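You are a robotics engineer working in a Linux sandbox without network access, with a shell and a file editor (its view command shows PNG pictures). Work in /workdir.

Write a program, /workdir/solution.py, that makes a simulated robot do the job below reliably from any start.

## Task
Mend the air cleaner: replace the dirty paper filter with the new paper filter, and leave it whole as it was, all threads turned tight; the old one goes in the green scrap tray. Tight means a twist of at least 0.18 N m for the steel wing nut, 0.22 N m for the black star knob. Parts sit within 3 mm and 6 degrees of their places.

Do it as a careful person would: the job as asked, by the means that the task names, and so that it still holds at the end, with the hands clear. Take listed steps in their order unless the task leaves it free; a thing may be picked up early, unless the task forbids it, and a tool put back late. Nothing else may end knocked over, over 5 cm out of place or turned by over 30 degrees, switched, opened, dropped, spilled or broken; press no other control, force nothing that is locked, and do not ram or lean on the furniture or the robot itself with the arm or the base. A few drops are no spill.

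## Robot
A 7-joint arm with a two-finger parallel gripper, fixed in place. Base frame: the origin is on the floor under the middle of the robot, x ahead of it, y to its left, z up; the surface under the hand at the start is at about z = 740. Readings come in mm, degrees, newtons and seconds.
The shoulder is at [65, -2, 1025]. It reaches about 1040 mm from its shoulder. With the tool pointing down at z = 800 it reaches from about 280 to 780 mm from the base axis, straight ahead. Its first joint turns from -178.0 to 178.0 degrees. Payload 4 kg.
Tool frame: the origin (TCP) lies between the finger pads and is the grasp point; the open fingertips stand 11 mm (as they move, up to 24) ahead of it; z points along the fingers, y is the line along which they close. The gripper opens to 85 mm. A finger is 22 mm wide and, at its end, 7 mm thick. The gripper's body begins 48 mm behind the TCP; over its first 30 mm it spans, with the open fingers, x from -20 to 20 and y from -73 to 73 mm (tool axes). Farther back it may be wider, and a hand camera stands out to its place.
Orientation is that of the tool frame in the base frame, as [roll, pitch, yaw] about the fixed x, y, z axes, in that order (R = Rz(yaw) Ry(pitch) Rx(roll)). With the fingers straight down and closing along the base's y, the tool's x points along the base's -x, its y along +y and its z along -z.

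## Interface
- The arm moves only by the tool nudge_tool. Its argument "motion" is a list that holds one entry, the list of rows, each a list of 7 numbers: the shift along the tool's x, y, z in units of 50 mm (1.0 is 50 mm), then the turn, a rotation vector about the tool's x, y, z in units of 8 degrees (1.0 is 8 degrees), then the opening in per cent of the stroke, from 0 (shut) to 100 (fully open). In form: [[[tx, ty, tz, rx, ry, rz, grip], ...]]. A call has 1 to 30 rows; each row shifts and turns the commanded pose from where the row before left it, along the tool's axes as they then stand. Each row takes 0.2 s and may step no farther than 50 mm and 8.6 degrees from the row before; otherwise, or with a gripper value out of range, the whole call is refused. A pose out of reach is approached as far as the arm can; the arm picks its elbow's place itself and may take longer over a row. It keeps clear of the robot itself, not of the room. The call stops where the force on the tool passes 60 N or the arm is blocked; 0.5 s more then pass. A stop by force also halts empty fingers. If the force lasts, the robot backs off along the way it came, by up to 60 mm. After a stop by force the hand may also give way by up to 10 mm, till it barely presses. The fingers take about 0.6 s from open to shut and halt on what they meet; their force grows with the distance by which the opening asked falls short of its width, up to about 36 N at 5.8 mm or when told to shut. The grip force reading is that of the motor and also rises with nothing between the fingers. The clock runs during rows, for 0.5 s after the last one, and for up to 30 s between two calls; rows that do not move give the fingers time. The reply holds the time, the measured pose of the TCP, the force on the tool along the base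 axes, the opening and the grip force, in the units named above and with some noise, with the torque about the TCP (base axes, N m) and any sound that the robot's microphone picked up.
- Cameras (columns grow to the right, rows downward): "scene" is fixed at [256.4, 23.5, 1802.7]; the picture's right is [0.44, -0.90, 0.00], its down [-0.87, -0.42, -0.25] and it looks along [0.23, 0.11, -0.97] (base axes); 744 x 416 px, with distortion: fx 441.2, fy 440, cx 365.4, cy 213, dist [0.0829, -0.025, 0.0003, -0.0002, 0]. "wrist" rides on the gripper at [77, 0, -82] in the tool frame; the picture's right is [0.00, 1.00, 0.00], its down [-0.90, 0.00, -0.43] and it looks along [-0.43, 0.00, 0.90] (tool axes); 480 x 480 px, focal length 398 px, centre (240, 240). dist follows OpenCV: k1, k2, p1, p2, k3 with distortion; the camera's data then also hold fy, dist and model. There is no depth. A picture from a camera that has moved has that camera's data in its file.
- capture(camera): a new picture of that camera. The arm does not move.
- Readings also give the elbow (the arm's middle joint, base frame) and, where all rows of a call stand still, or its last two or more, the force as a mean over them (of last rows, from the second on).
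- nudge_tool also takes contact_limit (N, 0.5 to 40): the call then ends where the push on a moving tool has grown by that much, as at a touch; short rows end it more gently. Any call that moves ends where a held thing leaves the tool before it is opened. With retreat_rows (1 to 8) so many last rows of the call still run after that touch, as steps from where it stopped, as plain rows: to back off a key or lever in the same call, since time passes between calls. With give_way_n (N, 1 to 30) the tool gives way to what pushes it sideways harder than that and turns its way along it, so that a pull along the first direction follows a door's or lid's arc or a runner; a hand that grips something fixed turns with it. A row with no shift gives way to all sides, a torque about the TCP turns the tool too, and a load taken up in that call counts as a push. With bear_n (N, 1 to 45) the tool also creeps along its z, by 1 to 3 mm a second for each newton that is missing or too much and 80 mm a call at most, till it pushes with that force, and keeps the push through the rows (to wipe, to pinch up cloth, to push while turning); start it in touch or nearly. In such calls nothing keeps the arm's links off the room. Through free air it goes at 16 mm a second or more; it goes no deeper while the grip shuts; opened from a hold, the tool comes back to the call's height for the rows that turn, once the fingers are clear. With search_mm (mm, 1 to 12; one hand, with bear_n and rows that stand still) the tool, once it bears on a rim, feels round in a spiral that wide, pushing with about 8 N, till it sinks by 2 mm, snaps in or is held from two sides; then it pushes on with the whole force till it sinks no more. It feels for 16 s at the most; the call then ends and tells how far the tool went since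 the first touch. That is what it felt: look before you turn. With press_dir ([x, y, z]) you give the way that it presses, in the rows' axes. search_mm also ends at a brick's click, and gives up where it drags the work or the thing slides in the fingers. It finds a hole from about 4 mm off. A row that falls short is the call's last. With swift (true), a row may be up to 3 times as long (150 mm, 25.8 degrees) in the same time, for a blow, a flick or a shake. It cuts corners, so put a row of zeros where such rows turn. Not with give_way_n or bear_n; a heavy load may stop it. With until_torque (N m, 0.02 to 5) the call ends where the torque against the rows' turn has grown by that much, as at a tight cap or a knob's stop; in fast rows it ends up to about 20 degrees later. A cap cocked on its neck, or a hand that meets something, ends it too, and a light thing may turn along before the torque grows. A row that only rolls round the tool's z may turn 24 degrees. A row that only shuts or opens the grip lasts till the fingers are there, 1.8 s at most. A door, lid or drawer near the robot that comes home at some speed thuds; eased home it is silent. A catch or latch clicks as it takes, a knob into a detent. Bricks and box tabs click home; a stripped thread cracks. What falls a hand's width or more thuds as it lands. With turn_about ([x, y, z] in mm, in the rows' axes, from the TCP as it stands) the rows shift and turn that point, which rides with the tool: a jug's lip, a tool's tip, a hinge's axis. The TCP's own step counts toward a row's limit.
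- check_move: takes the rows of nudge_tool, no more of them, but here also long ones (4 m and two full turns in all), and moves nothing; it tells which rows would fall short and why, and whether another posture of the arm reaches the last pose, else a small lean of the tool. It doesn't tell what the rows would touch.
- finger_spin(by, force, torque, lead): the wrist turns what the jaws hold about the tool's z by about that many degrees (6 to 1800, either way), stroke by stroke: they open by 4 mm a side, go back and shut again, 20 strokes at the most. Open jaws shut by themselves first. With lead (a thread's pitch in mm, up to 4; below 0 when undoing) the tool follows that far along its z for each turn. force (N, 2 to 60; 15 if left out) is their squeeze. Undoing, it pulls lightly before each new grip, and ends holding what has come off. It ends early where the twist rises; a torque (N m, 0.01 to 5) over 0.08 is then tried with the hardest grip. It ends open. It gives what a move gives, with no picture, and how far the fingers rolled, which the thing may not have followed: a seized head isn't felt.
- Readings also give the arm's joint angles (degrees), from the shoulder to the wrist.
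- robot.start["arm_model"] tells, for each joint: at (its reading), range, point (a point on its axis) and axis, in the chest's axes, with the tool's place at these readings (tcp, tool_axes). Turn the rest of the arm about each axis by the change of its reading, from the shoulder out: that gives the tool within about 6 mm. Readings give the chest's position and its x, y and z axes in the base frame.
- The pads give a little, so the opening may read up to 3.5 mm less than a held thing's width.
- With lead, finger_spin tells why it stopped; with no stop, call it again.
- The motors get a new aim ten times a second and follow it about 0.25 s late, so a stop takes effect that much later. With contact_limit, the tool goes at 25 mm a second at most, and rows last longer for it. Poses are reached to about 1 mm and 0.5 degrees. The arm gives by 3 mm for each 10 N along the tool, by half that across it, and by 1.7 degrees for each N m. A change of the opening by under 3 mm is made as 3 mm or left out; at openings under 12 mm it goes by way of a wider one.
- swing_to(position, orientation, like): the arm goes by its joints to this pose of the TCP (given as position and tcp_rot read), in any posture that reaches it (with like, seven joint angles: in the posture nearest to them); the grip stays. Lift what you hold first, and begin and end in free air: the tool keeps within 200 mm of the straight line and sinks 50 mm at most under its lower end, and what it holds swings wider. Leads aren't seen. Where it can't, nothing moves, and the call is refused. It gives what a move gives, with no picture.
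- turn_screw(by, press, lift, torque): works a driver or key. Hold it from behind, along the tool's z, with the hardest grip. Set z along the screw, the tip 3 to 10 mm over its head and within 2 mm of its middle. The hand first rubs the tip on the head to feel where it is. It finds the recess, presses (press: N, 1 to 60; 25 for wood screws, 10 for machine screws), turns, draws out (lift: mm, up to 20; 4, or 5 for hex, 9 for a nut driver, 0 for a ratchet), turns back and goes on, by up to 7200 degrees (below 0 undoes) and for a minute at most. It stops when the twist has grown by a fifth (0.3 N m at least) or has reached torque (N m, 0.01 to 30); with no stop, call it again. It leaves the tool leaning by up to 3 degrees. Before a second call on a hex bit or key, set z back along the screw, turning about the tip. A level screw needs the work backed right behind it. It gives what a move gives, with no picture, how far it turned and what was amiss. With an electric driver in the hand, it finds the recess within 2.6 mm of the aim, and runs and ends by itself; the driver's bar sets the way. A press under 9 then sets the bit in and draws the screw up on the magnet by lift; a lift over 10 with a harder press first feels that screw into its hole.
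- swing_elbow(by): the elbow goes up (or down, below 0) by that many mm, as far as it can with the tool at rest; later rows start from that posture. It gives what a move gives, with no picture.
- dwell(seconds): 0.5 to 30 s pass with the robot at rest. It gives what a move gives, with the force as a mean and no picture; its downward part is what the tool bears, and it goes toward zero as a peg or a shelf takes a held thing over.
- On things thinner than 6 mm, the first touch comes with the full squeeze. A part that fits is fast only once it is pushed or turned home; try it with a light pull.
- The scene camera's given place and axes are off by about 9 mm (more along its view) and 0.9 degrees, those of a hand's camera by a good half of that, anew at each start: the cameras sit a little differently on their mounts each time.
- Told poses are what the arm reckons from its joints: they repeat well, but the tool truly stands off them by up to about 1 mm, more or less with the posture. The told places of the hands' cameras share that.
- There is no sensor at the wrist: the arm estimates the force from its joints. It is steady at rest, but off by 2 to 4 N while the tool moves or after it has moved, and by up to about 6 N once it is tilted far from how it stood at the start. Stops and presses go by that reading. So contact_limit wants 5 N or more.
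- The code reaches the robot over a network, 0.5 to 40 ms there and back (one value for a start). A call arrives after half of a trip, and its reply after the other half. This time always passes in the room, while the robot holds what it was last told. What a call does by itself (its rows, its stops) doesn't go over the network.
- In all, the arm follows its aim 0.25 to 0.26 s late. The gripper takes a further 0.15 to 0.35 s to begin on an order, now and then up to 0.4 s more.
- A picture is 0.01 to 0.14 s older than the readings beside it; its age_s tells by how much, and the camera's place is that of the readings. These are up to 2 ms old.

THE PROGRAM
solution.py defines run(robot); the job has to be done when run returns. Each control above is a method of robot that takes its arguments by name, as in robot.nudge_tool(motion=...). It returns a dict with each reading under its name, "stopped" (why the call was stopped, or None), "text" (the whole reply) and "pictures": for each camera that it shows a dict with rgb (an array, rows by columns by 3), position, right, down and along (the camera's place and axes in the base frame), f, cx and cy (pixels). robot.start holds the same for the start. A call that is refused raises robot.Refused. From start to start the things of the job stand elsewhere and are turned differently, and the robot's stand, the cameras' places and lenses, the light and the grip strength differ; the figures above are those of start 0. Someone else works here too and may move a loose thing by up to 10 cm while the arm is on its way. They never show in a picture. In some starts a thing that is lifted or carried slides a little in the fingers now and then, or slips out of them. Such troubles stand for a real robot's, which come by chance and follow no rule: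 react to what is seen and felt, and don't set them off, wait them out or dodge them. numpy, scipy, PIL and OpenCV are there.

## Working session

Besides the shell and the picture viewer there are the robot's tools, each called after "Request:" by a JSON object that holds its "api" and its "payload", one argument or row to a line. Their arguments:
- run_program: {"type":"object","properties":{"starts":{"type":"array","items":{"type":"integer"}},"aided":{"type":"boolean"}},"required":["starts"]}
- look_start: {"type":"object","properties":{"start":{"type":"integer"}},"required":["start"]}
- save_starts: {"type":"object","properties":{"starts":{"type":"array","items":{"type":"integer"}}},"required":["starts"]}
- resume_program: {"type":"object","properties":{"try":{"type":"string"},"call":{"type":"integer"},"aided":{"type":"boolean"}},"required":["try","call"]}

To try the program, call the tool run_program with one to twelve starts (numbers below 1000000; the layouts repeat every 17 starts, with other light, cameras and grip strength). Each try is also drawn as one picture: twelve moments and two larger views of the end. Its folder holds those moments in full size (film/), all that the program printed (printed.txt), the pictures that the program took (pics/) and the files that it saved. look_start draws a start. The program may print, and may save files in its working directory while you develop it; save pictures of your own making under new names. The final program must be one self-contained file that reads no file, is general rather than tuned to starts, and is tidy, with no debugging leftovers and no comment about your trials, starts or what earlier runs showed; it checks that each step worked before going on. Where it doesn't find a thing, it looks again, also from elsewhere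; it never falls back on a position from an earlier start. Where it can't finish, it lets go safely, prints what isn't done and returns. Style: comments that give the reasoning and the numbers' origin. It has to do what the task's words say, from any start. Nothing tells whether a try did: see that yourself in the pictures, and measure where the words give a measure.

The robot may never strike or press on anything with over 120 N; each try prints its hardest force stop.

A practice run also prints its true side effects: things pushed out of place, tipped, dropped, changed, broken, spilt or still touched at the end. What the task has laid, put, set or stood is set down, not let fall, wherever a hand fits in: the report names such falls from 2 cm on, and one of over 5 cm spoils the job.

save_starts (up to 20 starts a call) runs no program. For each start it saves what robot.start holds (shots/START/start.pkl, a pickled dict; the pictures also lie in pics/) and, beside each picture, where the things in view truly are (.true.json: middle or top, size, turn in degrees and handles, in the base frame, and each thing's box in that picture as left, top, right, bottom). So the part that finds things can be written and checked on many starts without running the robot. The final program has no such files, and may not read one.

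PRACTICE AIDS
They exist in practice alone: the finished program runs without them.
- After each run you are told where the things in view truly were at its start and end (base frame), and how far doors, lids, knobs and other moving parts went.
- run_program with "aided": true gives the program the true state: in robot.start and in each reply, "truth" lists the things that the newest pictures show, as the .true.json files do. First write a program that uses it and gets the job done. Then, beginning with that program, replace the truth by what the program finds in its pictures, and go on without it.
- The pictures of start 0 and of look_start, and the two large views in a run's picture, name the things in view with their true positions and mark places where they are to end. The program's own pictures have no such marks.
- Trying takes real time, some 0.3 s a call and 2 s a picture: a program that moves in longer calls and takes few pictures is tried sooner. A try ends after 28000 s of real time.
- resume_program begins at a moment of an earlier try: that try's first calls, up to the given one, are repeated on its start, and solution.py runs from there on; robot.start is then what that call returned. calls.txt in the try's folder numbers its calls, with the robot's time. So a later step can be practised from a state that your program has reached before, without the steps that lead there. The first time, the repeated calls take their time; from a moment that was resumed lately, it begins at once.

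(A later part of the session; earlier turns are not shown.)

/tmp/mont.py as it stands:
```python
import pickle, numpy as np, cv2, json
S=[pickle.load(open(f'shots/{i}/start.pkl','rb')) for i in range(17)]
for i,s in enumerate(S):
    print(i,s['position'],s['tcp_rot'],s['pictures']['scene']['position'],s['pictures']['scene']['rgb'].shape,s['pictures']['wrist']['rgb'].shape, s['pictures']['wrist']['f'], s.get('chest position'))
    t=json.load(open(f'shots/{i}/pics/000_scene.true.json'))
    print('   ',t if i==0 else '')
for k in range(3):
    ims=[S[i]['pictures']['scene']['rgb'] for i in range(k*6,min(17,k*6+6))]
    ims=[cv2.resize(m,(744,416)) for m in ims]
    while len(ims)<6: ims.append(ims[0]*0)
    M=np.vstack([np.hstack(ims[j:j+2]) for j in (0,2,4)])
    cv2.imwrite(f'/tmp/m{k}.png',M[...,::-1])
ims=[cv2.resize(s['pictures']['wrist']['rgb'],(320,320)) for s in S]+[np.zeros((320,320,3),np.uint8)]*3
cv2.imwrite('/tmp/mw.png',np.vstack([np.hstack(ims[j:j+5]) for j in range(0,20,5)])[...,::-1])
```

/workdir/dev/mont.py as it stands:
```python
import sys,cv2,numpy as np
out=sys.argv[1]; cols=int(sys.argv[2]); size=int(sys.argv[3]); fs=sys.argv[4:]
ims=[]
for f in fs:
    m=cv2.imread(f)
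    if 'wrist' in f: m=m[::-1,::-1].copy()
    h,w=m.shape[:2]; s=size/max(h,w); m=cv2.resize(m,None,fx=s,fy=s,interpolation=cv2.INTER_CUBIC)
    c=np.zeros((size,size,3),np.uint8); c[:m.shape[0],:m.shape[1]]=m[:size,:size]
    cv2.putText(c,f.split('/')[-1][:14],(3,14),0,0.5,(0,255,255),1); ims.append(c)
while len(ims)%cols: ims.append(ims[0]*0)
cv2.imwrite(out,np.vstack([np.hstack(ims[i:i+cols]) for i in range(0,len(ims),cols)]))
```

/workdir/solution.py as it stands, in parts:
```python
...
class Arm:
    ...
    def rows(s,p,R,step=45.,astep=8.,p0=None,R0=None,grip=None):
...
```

```bash
cd /workdir; cat runs/004_start0/printed.txt | head -30; cat runs/004_start0/calls.txt | tail -3; ls -la --time-style=full-iso runs/00*/ | head -50
```

```text
 t 144.2 [549.6, 209.7, 925.9] [179.2, 0.1, 150.1] F [-0.2, 0.7, 0.2] T [-0.06, -0.25, 0.01] w 44.7 0.1 j7 110.2 None
clock: 217.7
position: [549.3, 209.6, 928.1]
tcp_rot: [179.5, -0.2, -139.4]
contact_force: [0.4, 1.7, 1.2]
mean force: [0.39, 1.67, 1.31]
wrist_torque: [-0.27, -0.2, 0.06]
gripper_width: 44.7
gripper_force: 0.2
joint angles: [-3.5, 46.3, -52.2, 76.7, 35.8, 74.4, 171.2]
elbow: [359.1, -26.1, 1319.1]
chest position: [0.0, 0.1, 1024.8]
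chest axes: [[1.0, 0.0, 0.0], [0.0, 1.0, 0.0], [0.0, 0.0, 1.0]]
fingers rolled: -790.0
strokes: 5
    {'name': 'new paper filter', 'centre': [392.0, 158.0, 768.0], 'size': [58.0, 58.0, 56.0], 'yaw': 170.0, 'tilt': 0, 'foot_top_z': [740.0, 796.0]}
    {'name': 'red filter cover', 'centre': [550.0, 210.0, 842.0], 'size': [72.0, 72.0, 104.0], 'yaw': -90.0, 'tilt': 0, 'foot_top_z': [790.0, 894.0]}
    {'name': 'black star knob', 'centre': [550.0, 210.0, 908.0], 'size': [34.0, 29.0, 20.0], 'yaw': -19.0, 'tilt': 0, 'foot_top_z': [898.0, 918.0]}
64 144.2 s capture
65 217.7 s finger_spin
66 217.7 s capture
runs/002_start0/:
total 1216
drwxr-xr-x 4 agent agent    4096 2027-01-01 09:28:27.855153018 +0000 .
drwxr-xr-x 5 agent agent    4096 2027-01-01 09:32:12.203163743 +0000 ..
-rw-r--r-- 1 agent agent     614 1970-01-01 00:00:00.000000000 +0000 calls.txt
drwxr-xr-x 2 agent agent    4096 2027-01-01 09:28:27.843153017 +0000 film
-rw-r--r-- 1 agent agent 1214422 1970-01-01 00:00:00.000000000 +0000 film.png
drwxr-xr-x 2 agent agent    4096 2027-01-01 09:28:23.449838633 +0000 pics
-rw-r--r-- 1 agent agent    3788 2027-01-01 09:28:23.463152808 +0000 printed.txt
-rw-r--r-- 1 agent agent    3195 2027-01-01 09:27:58.585130841 +0000 solution.py

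runs/003_start0/:
total 1544
drwxr-xr-x 4 agent agent    4096 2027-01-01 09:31:37.563162087 +0000 .
drwxr-xr-x 5 agent agent    4096 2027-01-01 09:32:12.203163743 +0000 ..
-rw-r--r-- 1 agent agent    1297 1970-01-01 00:00:00.000000000 +0000 calls.txt
drwxr-xr-x 2 agent agent    4096 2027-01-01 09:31:37.455162082 +0000 film
-rw-r--r-- 1 agent agent 1541426 1970-01-01 00:00:00.000000000 +0000 film.png
drwxr-xr-x 2 agent agent    4096 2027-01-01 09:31:25.354114481 +0000 pics
-rw-r--r-- 1 agent agent   10059 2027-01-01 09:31:25.387161505 +0000 printed.txt
-rw-r--r-- 1 agent agent    3434 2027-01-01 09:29:20.708745615 +0000 solution.py

runs/004_start0/:
total 1512
drwxr-xr-x 4 agent agent    4096 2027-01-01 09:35:21.399172788 +0000 .
drwxr-xr-x 5 agent agent    4096 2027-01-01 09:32:12.203163743 +0000 ..
-rw-r--r-- 1 agent agent    1339 1970-01-01 00:00:00.000000000 +0000 calls.txt
drwxr-xr-x 2 agent agent    4096 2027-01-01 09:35:21.383172787 +0000 film
-rw-r--r-- 1 agent agent 1516778 1970-01-01 00:00:00.000000000 +0000 film.png
drwxr-xr-x 2 agent agent    4096 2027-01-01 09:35:10.269263980 +0000 pics
-rw-r--r-- 1 agent agent     998 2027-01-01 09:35:10.291172257 +0000 printed.txt
-rw-r--r-- 1 agent agent    2642 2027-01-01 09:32:12.209286670 +0000 solution.py
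```

```bash
cd /workdir; cat > dev/lib1.py <<'E'
import numpy as np, cv2, json, pickle
from scipy.spatial.transform import Rotation as Rot
def rot_of(r): return Rot.from_euler('xyz', r['tcp_rot'], degrees=True).as_matrix()
def down(yaw=0.0, pitch=0.0):
    return Rot.from_euler('z', yaw, degrees=True).as_matrix() @ Rot.from_euler('y', -pitch, degrees=True).as_matrix() @ np.diag([-1.,1,-1])
def tip(w): return float(np.interp(w,[0,17,30.4,42.4,55.1,68.4,85.3],[24.1,24.1,23.6,22.3,20.2,16.7,10.9]))
class Arm:
    def __init__(s, robot, grip=None):
        s.robot=robot; s.r=robot.start; s.grip=s.r['gripper_width'] if grip is None else grip
        s.p=s.mp; s.pitch=0.
        R=s.mR; y=np.degrees(np.arctan2(-R[1,0],-R[0,0]))
        g=s.r['joint angles'][6]-180+np.degrees(np.arctan2(s.p[1],s.p[0]))
        s.yaw=y+360*round((g-y)/360); s.R=R
    @property
    def mp(s): return np.array(s.r['position'],float)
    @property
    def mR(s): return rot_of(s.r)
    def pct(s,w=None): return float(np.clip((s.grip if w is None else w)/85.3*100,0,100))
    def plan(s,p=None,yaw=None,pitch=None,step=45.,astep=None):
        p=s.p if p is None else np.array(p,float); yaw=s.yaw if yaw is None else yaw; pitch=s.pitch if pitch is None else pitch
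        pure=np.linalg.norm(p-s.p)<1e-6 and pitch==s.pitch==0 and np.abs(s.R-down(s.yaw)).max()<1e-6
        if astep is None: astep=23.9 if pure else 7.8
        n=int(max(1,np.ceil(np.linalg.norm(p-s.p)/step),np.ceil(np.hypot(yaw-s.yaw,pitch-s.pitch)/astep)))
        out=[];p0,y0,t0=s.p,s.yaw,s.pitch
        for i in range(1,n+1):
            f=i/n; q=p0+(p-p0)*f; Q=down(y0+(yaw-y0)*f,t0+(pitch-t0)*f)
            out.append([float(v) for v in [*(s.R.T@(q-s.p)/50),*(Rot.from_matrix(s.R.T@Q).as_rotvec(degrees=True)/8),s.pct()]])
            s.p,s.R=q,Q
        s.yaw,s.pitch=yaw,pitch
        return out
    def send(s,rows,**kw):
        for i in range(0,len(rows),30):
            s.r=s.robot.nudge_tool(motion=[rows[i:i+30]],**kw)
            if s.r['stopped']: print('STOP',s.r['stopped'][:90]); break
        return s.r
    def go(s,p=None,yaw=None,pitch=None,step=45.,astep=None,**kw):
        p0=s.p.copy(); y0=s.yaw
        s.send(s.plan(p,yaw,pitch,step,astep),**kw)
        if s.r['stopped']:
            d=s.p-p0; n=np.linalg.norm(d)
            if n>1e-6: s.p=p0+d/n*((s.mp-p0)@d/n)
            if s.yaw!=y0:
                R=s.mR; y=np.degrees(np.arctan2(-R[1,0],-R[0,0]))
                g=s.r['joint angles'][6]-180+np.degrees(np.arctan2(s.p[1],s.p[0]))
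                s.yaw=y+360*round((g-y)/360); s.R=down(s.yaw,s.pitch)
        return s.r
    def z(s,z,**kw): return s.go([s.p[0],s.p[1],z],**kw)
    def griprow(s,w):
        s.grip=float(w); return [[0,0,0,0,0,0,s.pct()]]
    def setgrip(s,w,n=1): return s.send(s.griprow(w)*n)
    def show(s,tag=''):
        r=s.r; e=Rot.from_matrix(s.mR@s.R.T).as_rotvec(degrees=True)
        print(tag,'t',r['clock'],r['position'],'yaw %.1f'%s.yaw,'err',np.round(s.mp-s.p,1).tolist(),np.round(e,1).tolist(),'F',r['contact_force'],'T',r['wrist_torque'],'w',r['gripper_width'],r['gripper_force'],'j3',r['joint angles'][2],'j7',r['joint angles'][6], r.get('sound',''))
    def pic(s,cam='wrist'):
        r=s.robot.capture(camera=cam); s.last=r; return r['pictures'][cam]
    def tr(s,*keys):
        for t in s.last.get('truth',[]):
            if (any(k in t['name'] for k in keys) if keys else t['name'] not in('air cleaner leaflet','scrap','green scrap tray')): print('    ',t['name'],t.get('centre'),t.get('size'),t.get('yaw'),t.get('tilt'),t.get('foot_top_z'))
CAM=np.array([77.,0,-82]); ALONG=np.array([-0.428,0,0.904])
def look_pose(target,dist,R):
    return np.array(target,float)-R@(CAM+ALONG*dist)
E
cat dev/lib1.py > solution.py; cat >> solution.py <<'E'
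def run(robot):
    a=Arm(robot); a.show()
    a.grip=45
    a.go([550,210,1000],-30); a.show()
    a.go(yaw=-270); a.show()
    a.z(923,step=20); a.show()
    for i in range(20):
        a.setgrip(0); a.show('grip')
        a.go(yaw=-30); a.show('turned')
        z=a.p[2]+0.667
        a.z(z+5,step=1.5,contact_limit=7); a.show('pull')
        if not a.r['stopped']: break
        a.z(z)
        a.send(a.griprow(42)+a.plan(yaw=-270)); a.show('back')
        if i%3==0: a.pic(); a.tr('knob')
    a.pic(); a.tr()
    a.z(960); a.pic(); a.tr()
    a.go([430,330,960],-90); a.z(780); a.show(); a.pic(); a.tr()
    a.z(755,step=1.5,contact_limit=6); a.show('down')
    a.setgrip(50); a.pic(); a.tr(); a.z(1000)
    a.go([550,210,1000],-90); a.z(960); a.pic(); a.tr()
E
```

```text
(no output)
```

Request:
{"api": "run_program", "payload": {
  "starts": [0],
  "aided": true
}}

```text
start 0: the program ran to its end; ended at 142 s after 67 calls; force stops 0; side effects: none; picture: runs/005_start0/film.png
truly, at the start (base frame, mm): new paper filter middle [392.0, 158.0, 768.0], turned 170.0 degrees; red filter cover middle [550.0, 210.0, 842.0], turned -90.0 degrees; black star knob middle [550.0, 210.0, 904.0], turned -90.0 degrees; scrap top [435.0, -13.0, 744.0], turned -80.0 degrees
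truly, at the end (base frame, mm): new paper filter middle [392.0, 158.0, 768.0], turned 170.0 degrees; red filter cover middle [550.0, 210.0, 842.0], turned -90.0 degrees; black star knob middle [431.0, 330.0, 750.0], turned 90.0 degrees; green scrap tray middle [435.0, -13.0, 757.0], turned -80.0 degrees; air cleaner leaflet middle [857.0, 192.0, 873.0], turned -89.0 degrees
y as much as was asked; the commanded pos
pull t 113.9 [549.6, 209.9, 928.9] yaw -30.0 err [-0.4, -0.1, 0.0] [0.3, 0.1, 0.6] F [-3.1, 2.2, 1.3] T [0.05, -0.16, -0.1] w 29.6 35.6 j3 -72.1 j7 90.9 
back t 119.2 [550.2, 209.5, 929.4] yaw -270.0 err [0.2, -0.5, 0.4] [-0.0, 0.0, 0.0] F [-1.1, 1.0, 1.2] T [-0.11, -0.33, 0.11] w 41.6 0.0 j3 71.8 j7 -77.0 
grip t 121.2 [550.0, 209.6, 929.4] yaw -270.0 err [0.0, -0.4, 0.4] [0.1, 0.2, 0.0] F [-0.3, 0.5, 1.3] T [0.15, -0.28, 0.05] w 29.6 36.1 j3 71.6 j7 -77.1 
turned t 125.1 [549.9, 209.4, 929.6] yaw -30.0 err [-0.1, -0.6, 0.6] [0.1, 0.0, 0.3] F [0.2, 1.3, 0.4] T [-0.21, -0.01, -0.07] w 29.6 35.8 j3 -70.4 j7 91.4 
pull t 126.4 [550.0, 209.4, 934.9] yaw -30.0 err [0.0, -0.6, 0.2] [0.0, 0.1, 0.1] F [0.0, 1.9, 0.2] T [-0.47, -0.21, -0.14] w 29.6 36.2 j3 -70.3 j7 91.6 
     new paper filter [392.0, 158.0, 768.0] [58.0, 58.0, 56.0] 170.0 0 [740.0, 796.0]
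     red filter cover [550.0, 210.0, 842.0] [72.0, 72.0, 104.0] -90.0 0 [790.0, 894.0]
     black star knob [550.0, 209.0, 915.0] [34.0, 29.0, 20.0] 150.0 0 [905.0, 925.0]
     new paper filter [392.0, 158.0, 768.0] [58.0, 58.0, 56.0] 170.0 0 [740.0, 796.0]
     red filter cover [550.0, 210.0, 842.0] [72.0, 72.0, 104.0] -90.0 0 [790.0, 894.0]
     black star knob [550.0, 210.0, 941.0] [34.0, 29.0, 20.0] 150.0 0 [931.0, 951.0]
 t 131.4 [431.3, 329.5, 780.6] yaw -90.0 err [1.3, -0.5, 0.6] [0.0, -0.3, 0.3] F [0.5, 0.8, 0.7] T [-0.02, -0.04, 0.03] w 29.1 35.7 j3 -47.5 j7 9.8 
     new paper filter [392.0, 158.0, 768.0] [58.0, 58.0, 56.0] 170.0 0 [740.0, 796.0]
     red filter cover [550.0, 210.0, 842.0] [72.0, 72.0, 104.0] -90.0 0 [790.0, 894.0]
     black star knob [432.0, 330.0, 765.0] [34.0, 29.0, 20.0] 90.0 0 [755.0, 775.0]
STOP stopped in row 13: the force on the tool changed by as much as was asked; the commanded po
down t 134.5 [430.4, 329.8, 765.8] yaw -90.0 err [0.4, -0.2, 0.0] [0.0, -0.2, 0.3] F [0.7, 1.4, 1.6] T [-0.26, 0.25, 0.02] w 29.1 35.4 j3 -46.3 j7 9.0 
     new paper filter [392.0, 158.0, 768.0] [58.0, 58.0, 56.0] 170.0 0 [740.0, 796.0]
     red filter cover [550.0, 210.0, 842.0] [72.0, 72.0, 104.0] -90.0 0 [790.0, 894.0]
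     black star knob [431.0, 330.0, 750.0] [34.0, 29.0, 20.0] 90.0 0 [740.0, 760.0]
     new paper filter [392.0, 158.0, 768.0] [58.0, 58.0, 56.0] 170.0 0 [740.0, 796.0]
     red filter cover [550.0, 210.0, 842.0] [72.0, 72.0, 104.0] -90.0 0 [790.0, 894.0]
     black star knob [431.0, 330.0, 750.0] [34.0, 29.0, 20.0] 90.0 0 [740.0, 760.0]
```

```bash
cd /workdir; d=$(ls -d runs/* | tail -1); cut -c1-200 $d/printed.txt; tail -1 $d/calls.txt; python3 dev/mont.py /tmp/a.png 3 480 $(ls $d/pics/*wrist.png | tail -6)
```

```text
 t 0.0 [199.3, 318.9, 1152.7] yaw 0.1 err [0.0, 0.0, 0.0] [0.0, 0.0, 0.0] F [0.0, -0.1, 0.2] T [0.08, -0.03, -0.04] w 85.3 0.0 j3 -1.2 j7 113.8 
 t 2.3 [551.6, 208.4, 999.7] yaw -30.0 err [1.6, -1.6, -0.3] [-0.0, 0.1, -0.3] F [0.8, 0.2, 1.4] T [0.05, -0.09, -0.05] w 45.2 0.0 j3 16.7 j7 133.8 
 t 6.7 [550.4, 209.8, 999.5] yaw -270.0 err [0.4, -0.2, -0.5] [-0.1, -0.1, -0.2] F [0.4, 1.2, 1.0] T [-0.05, -0.12, -0.14] w 45.2 0.1 j3 78.1 j7 -79.1 
 t 8.0 [550.1, 209.3, 922.3] yaw -270.0 err [0.1, -0.7, -0.7] [-0.1, 0.1, -0.0] F [0.7, 1.7, 0.7] T [-0.38, -0.09, -0.04] w 45.2 0.0 j3 75.2 j7 -75.0 
grip t 9.7 [549.8, 209.5, 922.6] yaw -270.0 err [-0.2, -0.5, -0.4] [-0.1, 0.1, -0.0] F [2.2, 1.1, 0.6] T [-0.07, 0.12, 0.15] w 29.1 36.0 j3 75.3 j7 -75.0 
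turned t 13.5 [549.3, 210.1, 923.3] yaw -30.0 err [-0.7, 0.1, 0.3] [0.0, 0.2, 0.3] F [-2.6, 2.1, 1.2] T [0.04, 0.12, 0.12] w 29.1 35.9 j3 -67.9 j7 92.1 
STOP stopped in row 4: the force on the tool changed by as much as was asked; the commanded pos
pull t 14.9 [549.3, 210.1, 923.3] yaw -30.0 err [-0.7, 0.1, 0.0] [0.1, 0.2, 0.6] F [-2.2, 2.2, 0.9] T [-0.17, -0.04, 0.03] w 29.1 35.4 j3 -67.9 j7 92.5 
back t 20.6 [549.4, 210.0, 924.1] yaw -270.0 err [-0.6, 0.0, 0.4] [0.2, -0.1, -0.2] F [0.7, 1.9, -0.5] T [-0.27, 0.05, -0.04] w 41.6 0.0 j3 68.8 j7 -78.2 
     black star knob [550.0, 210.0, 905.0] [34.0, 29.0, 20.0] 151.0 0 [895.0, 915.0]
grip t 22.4 [549.6, 209.5, 923.6] yaw -270.0 err [-0.4, -0.5, -0.1] [0.2, -0.1, -0.1] F [0.6, 1.6, -0.2] T [-0.36, -0.03, -0.06] w 29.6 36.2 j3 68.6 j7 -78.1 
turned t 26.3 [549.0, 210.2, 924.4] yaw -30.0 err [-1.0, 0.2, 0.7] [0.1, 0.2, 0.2] F [-3.0, 3.3, 0.9] T [-0.25, -0.06, 0.06] w 29.6 35.8 j3 -71.6 j7 90.4 
STOP stopped in row 4: the force on the tool changed by as much as was asked; the commanded pos
pull t 27.8 [549.1, 210.2, 924.3] yaw -30.0 err [-0.9, 0.2, 0.0] [0.2, 0.2, 0.8] F [-2.3, 2.0, 0.8] T [-0.19, -0.03, -0.04] w 29.6 35.7 j3 -71.6 j7 91.0 
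back t 33.0 [549.9, 210.5, 924.8] yaw -270.0 err [-0.1, 0.5, 0.5] [0.1, -0.0, -0.1] F [-0.2, -0.1, 0.8] T [0.14, -0.25, 0.15] w 41.6 0.1 j3 74.0 j7 -75.8 
grip t 34.6 [549.8, 209.1, 924.3] yaw -270.0 err [-0.2, -0.9, -0.0] [0.1, -0.1, -0.1] F [-1.4, 0.6, 0.6] T [0.01, -0.42, 0.08] w 29.6 35.7 j3 73.8 j7 -75.7 
turned t 38.5 [549.0, 210.4, 924.9] yaw -30.0 err [-1.0, 0.4, 0.6] [-0.0, 0.1, 0.2] F [-4.3, 3.4, 0.0] T [-0.06, -0.06, -0.01] w 29.6 35.5 j3 -71.5 j7 90.3 
STOP stopped in row 4: the force on the tool changed by as much as was asked; the commanded pos
pull t 39.8 [549.0, 210.3, 924.9] yaw -30.0 err [-1.0, 0.3, 0.0] [0.1, 0.2, 0.6] F [-2.7, 2.5, -0.1] T [-0.02, 0.03, -0.08] w 29.6 35.4 j3 -71.6 j7 90.7 
back t 45.0 [549.9, 209.2, 925.2] yaw -270.0 err [-0.1, -0.8, 0.2] [-0.0, -0.3, -0.4] F [0.0, 1.5, -0.2] T [-0.03, -0.2, 0.04] w 41.6 0.1 j3 73.9 j7 -76.1 
grip t 46.6 [550.0, 209.7, 924.9] yaw -270.0 err [0.0, -0.3, -0.1] [-0.3, 0.1, -0.2] F [0.5, 1.5, -0.3] T [-0.2, -0.13, 0.0] w 29.6 36.2 j3 73.6 j7 -76.4 
turned t 50.5 [549.8, 209.7, 925.6] yaw -30.0 err [-0.2, -0.3, 0.6] [0.0, 0.1, 0.3] F [-3.8, 3.1, 2.0] T [-0.17, -0.07, 0.02] w 29.6 35.8 j3 -71.6 j7 90.5 
STOP stopped in row 4: the force on the tool changed by as much as was asked; the commanded pos
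pull t 51.9 [549.8, 209.7, 925.6] yaw -30.0 err [-0.2, -0.3, 0.0] [0.2, 0.1, 0.6] F [-3.0, 2.3, 2.0] T [-0.16, -0.1, -0.05] w 29.6 35.9 j3 -71.6 j7 90.9 
back t 57.6 [549.6, 209.6, 926.3] yaw -270.0 err [-0.4, -0.4, 0.6] [-0.0, -0.1, -0.3] F [-0.2, 1.7, 1.4] T [-0.25, -0.14, 0.02] w 41.6 0.1 j3 73.9 j7 -76.2 
     black star knob [550.0, 210.0, 907.0] [34.0, 29.0, 20.0] 151.0 0 [897.0, 917.0]
grip t 59.4 [549.9, 209.9, 925.5] yaw -270.0 err [-0.1, -0.1, -0.2] [0.1, -0.0, -0.2] F [-0.4, 1.8, 0.7] T [-0.16, -0.14, -0.08] w 29.6 35.8 j3 73.6 j7 -76.1 
turned t 63.3 [549.5, 209.9, 926.3] yaw -30.0 err [-0.5, -0.1, 0.6] [0.1, -0.0, 0.3] F [-3.6, 2.9, 1.2] T [-0.08, -0.19, 0.15] w 29.6 35.6 j3 -71.6 j7 90.4 
STOP stopped in row 4: the force on the tool changed by as much as was asked; the commanded pos
pull t 64.8 [549.5, 209.9, 926.2] yaw -30.0 err [-0.5, -0.1, 0.0] [0.3, 0.1, 0.7] F [-3.4, 2.1, 0.9] T [-0.22, -0.21, 0.07] w 29.6 35.5 j3 -71.7 j7 91.0 
back t 70.0 [549.6, 210.1, 926.5] yaw -270.0 err [-0.4, 0.1, 0.2] [-0.0, -0.0, -0.3] F [-0.2, 1.5, 1.5] T [-0.15, -0.17, 0.02] w 41.6 0.0 j3 73.7 j7 -76.3 
grip t 71.8 [549.7, 209.7, 926.5] yaw -270.0 err [-0.3, -0.3, 0.2] [-0.0, 0.1, 0.1] F [-0.3, 1.1, 1.2] T [-0.19, -0.27, 0.0] w 29.6 36.2 j3 73.5 j7 -76.0 
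turned t 75.7 [549.4, 210.0, 927.2] yaw -30.0 err [-0.6, 0.0, 0.9] [0.2, 0.1, 0.1] F [-4.3, 2.9, 1.5] T [0.02, -0.09, -0.05] w 29.6 35.4 j3 -71.8 j7 90.4 
STOP stopped in row 4: the force on the tool changed by as much as was asked; the commanded pos
pull t 77.0 [549.5, 210.0, 927.2] yaw -30.0 err [-0.5, 0.0, 0.0] [0.3, 0.2, 0.5] F [-3.1, 2.2, 1.7] T [-0.01, -0.01, -0.02] w 29.6 35.6 j3 -71.9 j7 90.9 
back t 82.8 [549.8, 209.7, 927.2] yaw -270.0 err [-0.2, -0.3, 0.2] [-0.0, -0.0, -0.3] F [0.2, 0.8, -0.2] T [0.07, 0.01, 0.0] w 41.6 0.1 j3 73.8 j7 -76.2 
grip t 84.4 [549.7, 209.5, 927.2] yaw -270.0 err [-0.3, -0.5, 0.2] [-0.0, 0.0, 0.0] F [-0.7, 0.8, 0.5] T [0.07, -0.12, 0.02] w 29.6 36.0 j3 73.6 j7 -76.0 
turned t 88.3 [549.3, 210.1, 928.0] yaw -30.0 err [-0.7, 0.1, 1.0] [0.1, 0.2, 0.3] F [-3.8, 3.4, 1.5] T [-0.11, -0.05, -0.13] w 29.6 35.7 j3 -71.9 j7 90.5 
STOP stopped in row 4: the force on the tool changed by as much as was asked; the commanded pos
pull t 89.7 [549.4, 210.0, 928.0] yaw -30.0 err [-0.6, 0.0, 0.0] [0.3, 0.3, 0.7] F [-2.3, 2.9, 1.4] T [-0.19, 0.05, -0.19] w 29.6 35.5 j3 -72.0 j7 91.1 
back t 94.9 [549.6, 209.9, 928.2] yaw -270.0 err [-0.4, -0.1, 0.5] [0.1, -0.1, -0.3] F [0.1, 0.8, 1.1] T [-0.06, -0.19, 0.04] w 41.6 0.1 j3 73.8 j7 -76.3 
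     black star knob [550.0, 210.0, 909.0] [34.0, 29.0, 20.0] 151.0 0 [899.0, 919.0]
grip t 96.5 [549.9, 209.4, 928.0] yaw -270.0 err [-0.1, -0.6, 0.3] [-0.0, -0.0, -0.2] F [-0.2, 0.6, 1.8] T [-0.13, -0.22, 0.11] w 29.6 35.8 j3 73.7 j7 -76.3 
turned t 100.4 [549.3, 210.0, 928.5] yaw -30.0 err [-0.7, 0.0, 0.8] [0.1, 0.0, 0.3] F [-3.2, 4.4, 1.1] T [-0.1, -0.01, -0.09] w 29.6 35.6 j3 -71.9 j7 90.5 
STOP stopped in row 4: the force on the tool changed by as much as was asked; the commanded pos
pull t 101.8 [549.4, 210.0, 928.5] yaw -30.0 err [-0.6, 0.0, 0.0] [0.2, 0.2, 0.7] F [-2.2, 3.7, 0.6] T [-0.17, 0.04, -0.15] w 29.6 35.4 j3 -72.0 j7 91.1 
back t 107.0 [549.8, 210.3, 928.5] yaw -270.0 err [-0.2, 0.3, 0.2] [0.2, -0.1, -0.1] F [0.0, 1.4, 1.1] T [-0.14, -0.2, 0.06] w 41.6 0.1 j3 73.6 j7 -76.2 
grip t 108.6 [549.8, 209.8, 928.2] yaw -270.0 err [-0.2, -0.2, -0.1] [0.1, -0.0, -0.1] F [0.1, 0.9, 1.5] T [-0.1, -0.01, 0.06] w 29.6 35.7 j3 73.4 j7 -76.2 
turned t 112.5 [549.5, 209.9, 928.9] yaw -30.0 err [-0.5, -0.1, 0.6] [0.1, 0.0, 0.2] F [-3.8, 2.7, 1.4] T [0.06, -0.05, -0.23] w 29.6 36.2 j3 -72.1 j7 90.4 
STOP stopped in row 4: the force on the tool changed by as much as was asked; the commanded pos
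pull t 113.9 [549.6, 209.9, 928.9] yaw -30.0 err [-0.4, -0.1, 0.0] [0.3, 0.1, 0.6] F [-3.1, 2.2, 1.3] T [0.05, -0.16, -0.1] w 29.6 35.6 j3 -72.1 j7 90.9 
back t 119.2 [550.2, 209.5, 929.4] yaw -270.0 err [0.2, -0.5, 0.4] [-0.0, 0.0, 0.0] F [-1.1, 1.0, 1.2] T [-0.11, -0.33, 0.11] w 41.6 0.0 j3 71.8 j7 -77.0 
grip t 121.2 [550.0, 209.6, 929.4] yaw -270.0 err [0.0, -0.4, 0.4] [0.1, 0.2, 0.0] F [-0.3, 0.5, 1.3] T [0.15, -0.28, 0.05] w 29.6 36.1 j3 71.6 j7 -77.1 
turned t 125.1 [549.9, 209.4, 929.6] yaw -30.0 err [-0.1, -0.6, 0.6] [0.1, 0.0, 0.3] F [0.2, 1.3, 0.4] T [-0.21, -0.01, -0.07] w 29.6 35.8 j3 -70.4 j7 91.4 
pull t 126.4 [550.0, 209.4, 934.9] yaw -30.0 err [0.0, -0.6, 0.2] [0.0, 0.1, 0.1] F [0.0, 1.9, 0.2] T [-0.47, -0.21, -0.14] w 29.6 36.2 j3 -70.3 j7 91.6 
     new paper filter [392.0, 158.0, 768.0] [58.0, 58.0, 56.0] 170.0 0 [740.0, 796.0]
     red filter cover [550.0, 210.0, 842.0] [72.0, 72.0, 104.0] -90.0 0 [790.0, 894.0]
     black star knob [550.0, 209.0, 915.0] [34.0, 29.0, 20.0] 150.0 0 [905.0, 925.0]
     new paper filter [392.0, 158.0, 768.0] [58.0, 58.0, 56.0] 170.0 0 [740.0, 796.0]
     red filter cover [550.0, 210.0, 842.0] [72.0, 72.0, 104.0] -90.0 0 [790.0, 894.0]
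     black star knob [550.0, 210.0, 941.0] [34.0, 29.0, 20.0] 150.0 0 [931.0, 951.0]
 t 131.4 [431.3, 329.5, 780.6] yaw -90.0 err [1.3, -0.5, 0.6] [0.0, -0.3, 0.3] F [0.5, 0.8, 0.7] T [-0.02, -0.04, 0.03] w 29.1 35.7 j3 -47.5 j7 9.8 
     new paper filter [392.0, 158.0, 768.0] [58.0, 58.0, 56.0] 170.0 0 [740.0, 796.0]
     red filter cover [550.0, 210.0, 842.0] [72.0, 72.0, 104.0] -90.0 0 [790.0, 894.0]
     black star knob [432.0, 330.0, 765.0] [34.0, 29.0, 20.0] 90.0 0 [755.0, 775.0]
STOP stopped in row 13: the force on the tool changed by as much as was asked; the commanded po
down t 134.5 [430.4, 329.8, 765.8] yaw -90.0 err [0.4, -0.2, 0.0] [0.0, -0.2, 0.3] F [0.7, 1.4, 1.6] T [-0.26, 0.25, 0.02] w 29.1 35.4 j3 -46.3 j7 9.0 
     new paper filter [392.0, 158.0, 768.0] [58.0, 58.0, 56.0] 170.0 0 [740.0, 796.0]
     red filter cover [550.0, 210.0, 842.0] [72.0, 72.0, 104.0] -90.0 0 [790.0, 894.0]
     black star knob [431.0, 330.0, 750.0] [34.0, 29.0, 20.0] 90.0 0 [740.0, 760.0]
     new paper filter [392.0, 158.0, 768.0] [58.0, 58.0, 56.0] 170.0 0 [740.0, 796.0]
     red filter cover [550.0, 210.0, 842.0] [72.0, 72.0, 104.0] -90.0 0 [790.0, 894.0]
     black star knob [431.0, 330.0, 750.0] [34.0, 29.0, 20.0] 90.0 0 [740.0, 760.0]
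67 141.9 s capture
```

View /tmp/a.png

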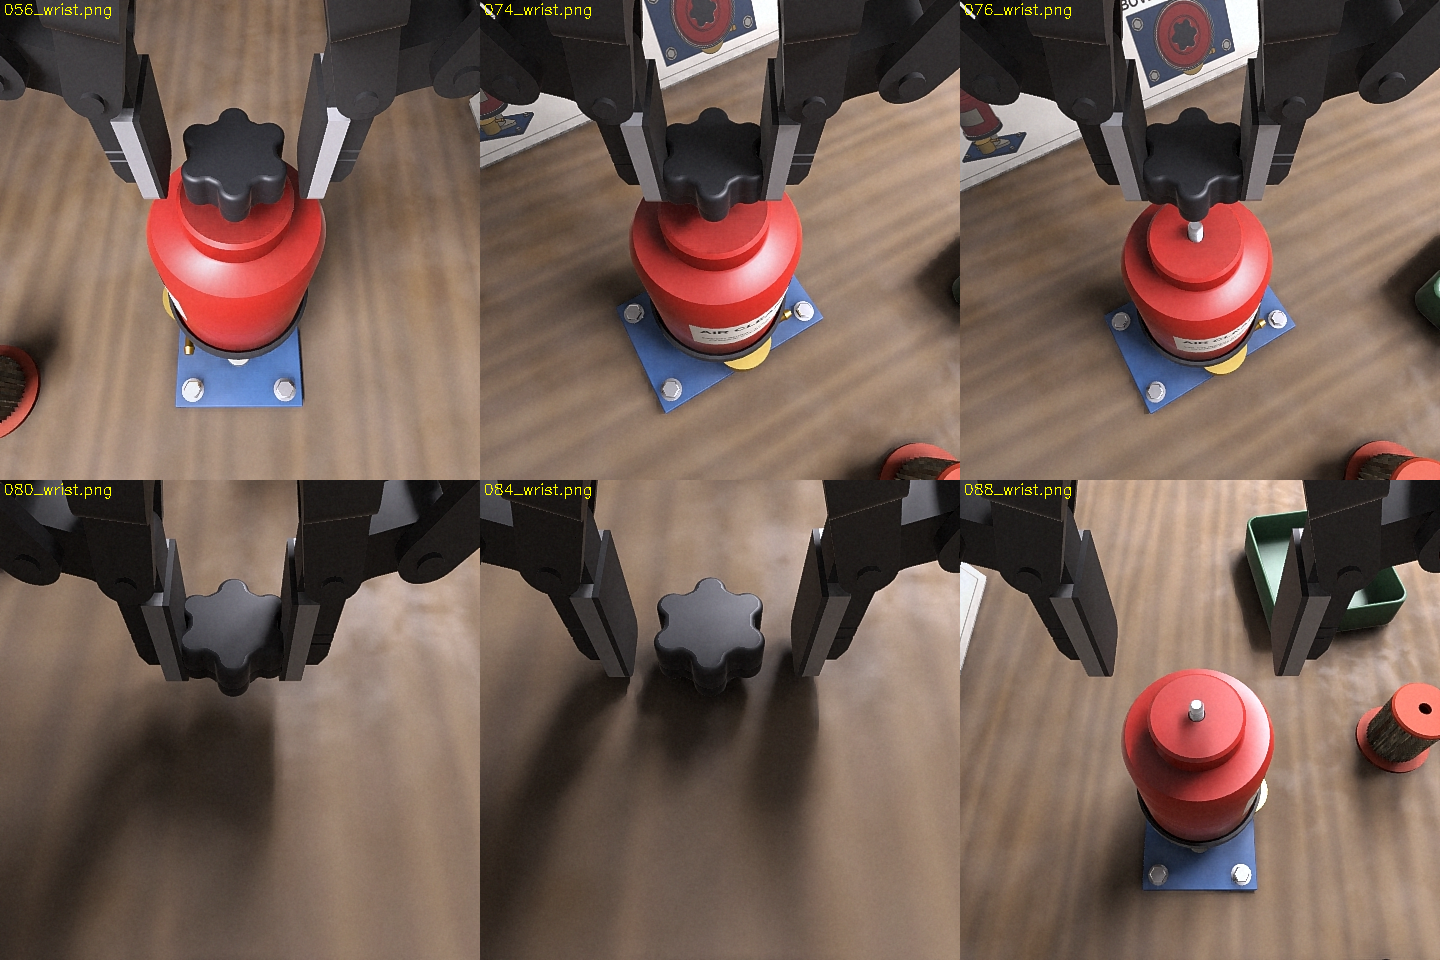

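```bash
cd /workdir; cat dev/lib1.py > solution.py; cat >> solution.py <<'E'
def run(robot):
    a=Arm(robot); a.show()
    a.go([550,210,1000],-180); a.show()
    for st in (7.9,10,13):
        a.go(yaw=-90,astep=st); a.show(st)
        a.go(yaw=-270,astep=st); a.show(st)
        a.go(yaw=-90,astep=st); a.show(st)
        a.go(yaw=-180,astep=st); a.show(st)
    a.setgrip(85.3)
    a.z(900); a.z(862,step=5,contact_limit=8); a.show('at cover'); a.pic()
    a.setgrip(0); a.show('grip'); a.pic(); a.tr('cover')
    a.z(990,step=15); a.show('up'); a.pic(); a.tr()
    a.go([560,370,990]); a.z(830); a.z(800,step=2,contact_limit=6); a.show('down')
    a.setgrip(85.3); a.pic(); a.tr('cover'); a.z(990)
    a.go([550,210,990]); a.z(930); a.pic(); a.tr()
    a.go(yaw=-90,astep=10); a.pic()
    a.go([450,210,1000],0,0)
    R=down(0,40)
    a.go(look_pose([550,210,850],230,R),0,40); a.show(); a.pic(); a.tr()
    a.go([450,210,1000],0,0)
    a.go([550,210,1000],-90,0);a.show()
E
```

```text
(no output)
```

Request:
{"api": "resume_program", "payload": {
  "try": "005_start0",
  "call": 67,
  "aided": true
}}

```text
start 0: the program ran to its end; ended at 218 s after 37 calls; force stops 0; side effects: none; picture: runs/006_start0/film.png
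truly, at the start (base frame, mm): new paper filter middle [392.0, 158.0, 768.0], turned 170.0 degrees; red filter cover middle [550.0, 210.0, 842.0], turned -90.0 degrees; black star knob middle [550.0, 210.0, 904.0], turned -90.0 degrees; scrap top [435.0, -13.0, 744.0], turned -80.0 degrees
truly, at the end (base frame, mm): new paper filter middle [392.0, 158.0, 768.0], turned 170.0 degrees; yellow foam sleeve middle [550.0, 210.0, 820.0], turned -90.0 degrees; grey filter retainer middle [550.0, 210.0, 852.0], turned -90.0 degrees; red filter cover middle [560.0, 369.0, 792.0], turned -90.0 degrees; steel wing nut middle [550.0, 210.0, 867.0], turned -90.0 degrees; black star knob middle [431.0, 330.0, 750.0], turned 90.0 degrees; dirty paper filter middle [550.0, 210.0, 818.0], turned -90.0 degrees; scrap top [435.0, -13.0, 744.0], turned -80.0 degrees; air cleaner leaflet middle [857.0, 192.0, 873.0], turned -89.0 degrees; green scrap tray middle [435.0, -13.0, 757.0], turned -80.0 degrees
 yaw -180.0 err [0.2, -0.3, -0.5] [0.1, 0.1, 0.4] F [-0.7, 0.9, 0.0] T [-0.11, -0.29, -0.11] w 72.0 35.6 j3 -37.1 j7 -38.7 
     new paper filter [392.0, 158.0, 768.0] [58.0, 58.0, 56.0] 170.0 0 [740.0, 796.0]
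     yellow foam sleeve [550.0, 210.0, 820.0] [58.0, 58.0, 51.0] -90.0 0 [794.0, 845.0]
     grey filter retainer [550.0, 210.0, 852.0] [58.0, 58.0, 13.0] -90.0 0 [846.0, 859.0]
     red filter cover [550.0, 210.0, 970.0] [72.0, 72.0, 104.0] -90.0 0 [918.0, 1022.0]
     black star knob [431.0, 330.0, 750.0] [34.0, 29.0, 20.0] 90.0 0 [740.0, 760.0]
     dirty paper filter [550.0, 210.0, 818.0] [58.0, 58.0, 56.0] -90.0 0 [790.0, 846.0]
STOP stopped in row 12: the force on the tool changed by as much as was asked; the commanded po
down t 199.1 [560.1, 369.2, 811.4] yaw -180.0 err [0.1, -0.8, 0.0] [0.0, -0.1, 0.3] F [-1.0, 0.9, 2.2] T [-0.04, -0.24, -0.12] w 72.0 36.0 j3 -31.2 j7 -53.0 
     red filter cover [560.0, 369.0, 792.0] [72.0, 72.0, 104.0] -90.0 0 [740.0, 844.0]
     new paper filter [392.0, 158.0, 768.0] [58.0, 58.0, 56.0] 170.0 0 [740.0, 796.0]
     yellow foam sleeve [550.0, 210.0, 820.0] [58.0, 58.0, 51.0] -90.0 0 [794.0, 845.0]
     grey filter retainer [550.0, 210.0, 852.0] [58.0, 58.0, 13.0] -90.0 0 [846.0, 859.0]
     red filter cover [560.0, 369.0, 792.0] [72.0, 72.0, 104.0] -90.0 0 [740.0, 844.0]
     steel wing nut [550.0, 210.0, 867.0] [37.0, 17.0, 16.0] -90.0 0 [859.0, 875.0]
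     black star knob [431.0, 330.0, 750.0] [34.0, 29.0, 20.0] 90.0 0 [740.0, 760.0]
     dirty paper filter [550.0, 210.0, 818.0] [58.0, 58.0, 56.0] -90.0 0 [790.0, 846.0]
 t 212.4 [452.8, 209.0, 932.5] yaw 0.0 err [0.2, -1.0, -0.2] [-0.0, 0.0, 0.2] F [0.7, 0.4, 1.9] T [-0.04, 0.04, 0.01] w 85.3 0.0 j3 -63.2 j7 55.9 
     new paper filter [392.0, 158.0, 768.0] [58.0, 58.0, 56.0] 170.0 0 [740.0, 796.0]
     yellow foam sleeve [550.0, 210.0, 820.0] [58.0, 58.0, 51.0] -90.0 0 [794.0, 845.0]
     grey filter retainer [550.0, 210.0, 852.0] [58.0, 58.0, 13.0] -90.0 0 [846.0, 859.0]
     red filter cover [560.0, 369.0, 792.0] [72.0, 72.0, 104.0] -90.0 0 [740.0, 844.0]
     steel wing nut [550.0, 210.0, 867.0] [37.0, 17.0, 16.0] -90.0 0 [859.0, 875.0]
     black star knob [431.0, 330.0, 750.0] [34.0, 29.0, 20.0] 90.0 0 [740.0, 760.0]
     dirty paper filter [550.0, 210.0, 818.0] [58.0, 58.0, 56.0] -90.0 0 [790.0, 846.0]
 t 217.5 [550.2, 209.1, 999.2] yaw -90.0 err [0.2, -0.9, -0.8] [0.1, 0.0, 0.2] F [-0.8, 0.3, 1.1] T [-0.03, -0.3, -0.07] w 85.3 0.1 j3 -53.2 j7 44.1
```

```bash
cd /workdir; d=$(ls -d runs/* | tail -1); grep -v "^  " $d/printed.txt | cut -c1-200; tail -1 $d/calls.txt; python3 dev/mont.py /tmp/a.png 3 600 $(ls $d/pics/*wrist.png | tail -6)
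```

```text
 t 141.9 [549.9, 209.6, 959.1] yaw -90.2 err [0.0, 0.0, 0.0] [0.0, 0.0, 0.0] F [-0.1, 1.2, 1.3] T [-0.29, -0.15, 0.06] w 50.4 0.1 j3 -57.4 j7 39.3 
 t 144.9 [549.7, 209.5, 1000.0] yaw -180.0 err [-0.3, -0.5, 0.0] [0.1, 0.0, 0.2] F [0.5, 1.4, 0.1] T [-0.25, -0.11, -0.06] w 50.4 0.0 j3 -36.5 j7 -38.3 
7.9 t 147.8 [550.2, 209.3, 1000.4] yaw -90.0 err [0.2, -0.7, 0.4] [0.2, -0.2, 0.1] F [0.5, 1.1, 0.5] T [-0.12, -0.09, -0.02] w 50.4 0.1 j3 -57.6 j7 41.9 
7.9 t 152.9 [550.1, 210.0, 1000.0] yaw -270.0 err [0.1, 0.0, 0.0] [0.2, -0.2, -0.1] F [0.1, -0.3, 1.6] T [0.1, -0.3, 0.01] w 50.4 0.0 j3 -15.5 j7 -119.5 
7.9 t 158.2 [550.0, 209.7, 999.6] yaw -90.0 err [0.0, -0.3, -0.4] [-0.2, 0.1, 0.2] F [-0.9, 0.4, 1.7] T [-0.02, -0.15, -0.12] w 50.4 0.0 j3 -57.2 j7 42.0 
7.9 t 161.1 [549.8, 209.5, 999.6] yaw -180.0 err [-0.2, -0.5, -0.4] [0.0, 0.0, 0.2] F [-0.3, 1.2, 0.9] T [-0.22, -0.24, -0.14] w 50.4 0.1 j3 -36.4 j7 -38.3 
10 t 163.4 [550.4, 208.6, 1000.0] yaw -90.0 err [0.4, -1.4, 0.0] [0.1, -0.1, 0.5] F [0.5, 0.1, 1.4] T [0.17, -0.09, 0.05] w 50.4 0.1 j3 -58.3 j7 41.9 
10 t 167.5 [550.1, 209.0, 1000.4] yaw -270.0 err [0.1, -1.0, 0.4] [0.1, -0.2, 0.1] F [-0.7, 0.0, 0.5] T [-0.07, -0.17, 0.08] w 50.4 0.0 j3 -15.9 j7 -119.4 
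10 t 171.8 [549.6, 210.4, 999.5] yaw -90.0 err [-0.4, 0.4, -0.5] [0.0, -0.0, 0.3] F [-0.1, 0.3, 0.5] T [0.0, -0.27, -0.02] w 50.4 0.1 j3 -57.3 j7 42.1 
10 t 174.1 [549.5, 210.1, 1000.0] yaw -180.0 err [-0.5, 0.1, 0.0] [0.2, 0.0, -0.0] F [0.0, -0.3, 1.3] T [0.12, -0.25, 0.18] w 50.4 0.0 j3 -36.7 j7 -38.6 
13 t 176.1 [550.7, 209.2, 1000.7] yaw -90.0 err [0.7, -0.8, 0.7] [0.0, -0.2, 0.4] F [1.1, 1.3, 1.1] T [-0.2, 0.04, 0.01] w 50.4 0.1 j3 -57.1 j7 42.4 
13 t 179.6 [550.2, 210.3, 999.9] yaw -270.0 err [0.2, 0.3, -0.1] [0.2, -0.2, -0.0] F [-0.4, 2.4, 0.1] T [-0.33, -0.3, 0.09] w 50.4 0.1 j3 -14.8 j7 -119.2 
13 t 183.0 [550.7, 209.0, 999.8] yaw -90.0 err [0.7, -1.0, -0.2] [-0.1, -0.1, 0.6] F [-0.2, 0.0, 2.2] T [-0.06, -0.21, -0.02] w 50.4 0.0 j3 -57.9 j7 42.1 
13 t 185.0 [550.2, 209.5, 1000.1] yaw -180.0 err [0.2, -0.5, 0.1] [0.1, -0.0, -0.1] F [0.1, 0.5, -0.2] T [0.05, -0.02, 0.13] w 50.4 0.0 j3 -37.0 j7 -38.8 
at cover t 189.3 [550.0, 209.6, 861.1] yaw -180.0 err [0.0, -0.4, -0.9] [0.1, 0.1, 0.4] F [-0.1, -0.1, 1.3] T [0.09, -0.09, -0.19] w 85.3 0.1 j3 -33.5 j7 -43.0 
grip t 191.1 [550.0, 209.7, 861.2] yaw -180.0 err [0.0, -0.3, -0.8] [0.1, 0.0, 0.4] F [-0.3, 0.1, 1.5] T [0.0, -0.04, -0.16] w 72.0 35.3 j3 -33.5 j7 -43.0 
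up t 193.4 [550.2, 209.7, 989.5] yaw -180.0 err [0.2, -0.3, -0.5] [0.1, 0.1, 0.4] F [-0.7, 0.9, 0.0] T [-0.11, -0.29, -0.11] w 72.0 35.6 j3 -37.1 j7 -38.7 
STOP stopped in row 12: the force on the tool changed by as much as was asked; the commanded po
down t 199.1 [560.1, 369.2, 811.4] yaw -180.0 err [0.1, -0.8, 0.0] [0.0, -0.1, 0.3] F [-1.0, 0.9, 2.2] T [-0.04, -0.24, -0.12] w 72.0 36.0 j3 -31.2 j7 -53.0 
 t 212.4 [452.8, 209.0, 932.5] yaw 0.0 err [0.2, -1.0, -0.2] [-0.0, 0.0, 0.2] F [0.7, 0.4, 1.9] T [-0.04, 0.04, 0.01] w 85.3 0.0 j3 -63.2 j7 55.9 
 t 217.5 [550.2, 209.1, 999.2] yaw -90.0 err [0.2, -0.9, -0.8] [0.1, 0.0, 0.2] F [-0.8, 0.3, 1.1] T [-0.03, -0.3, -0.07] w 85.3 0.1 j3 -53.2 j7 44.1 
104 217.5 s nudge_tool
```

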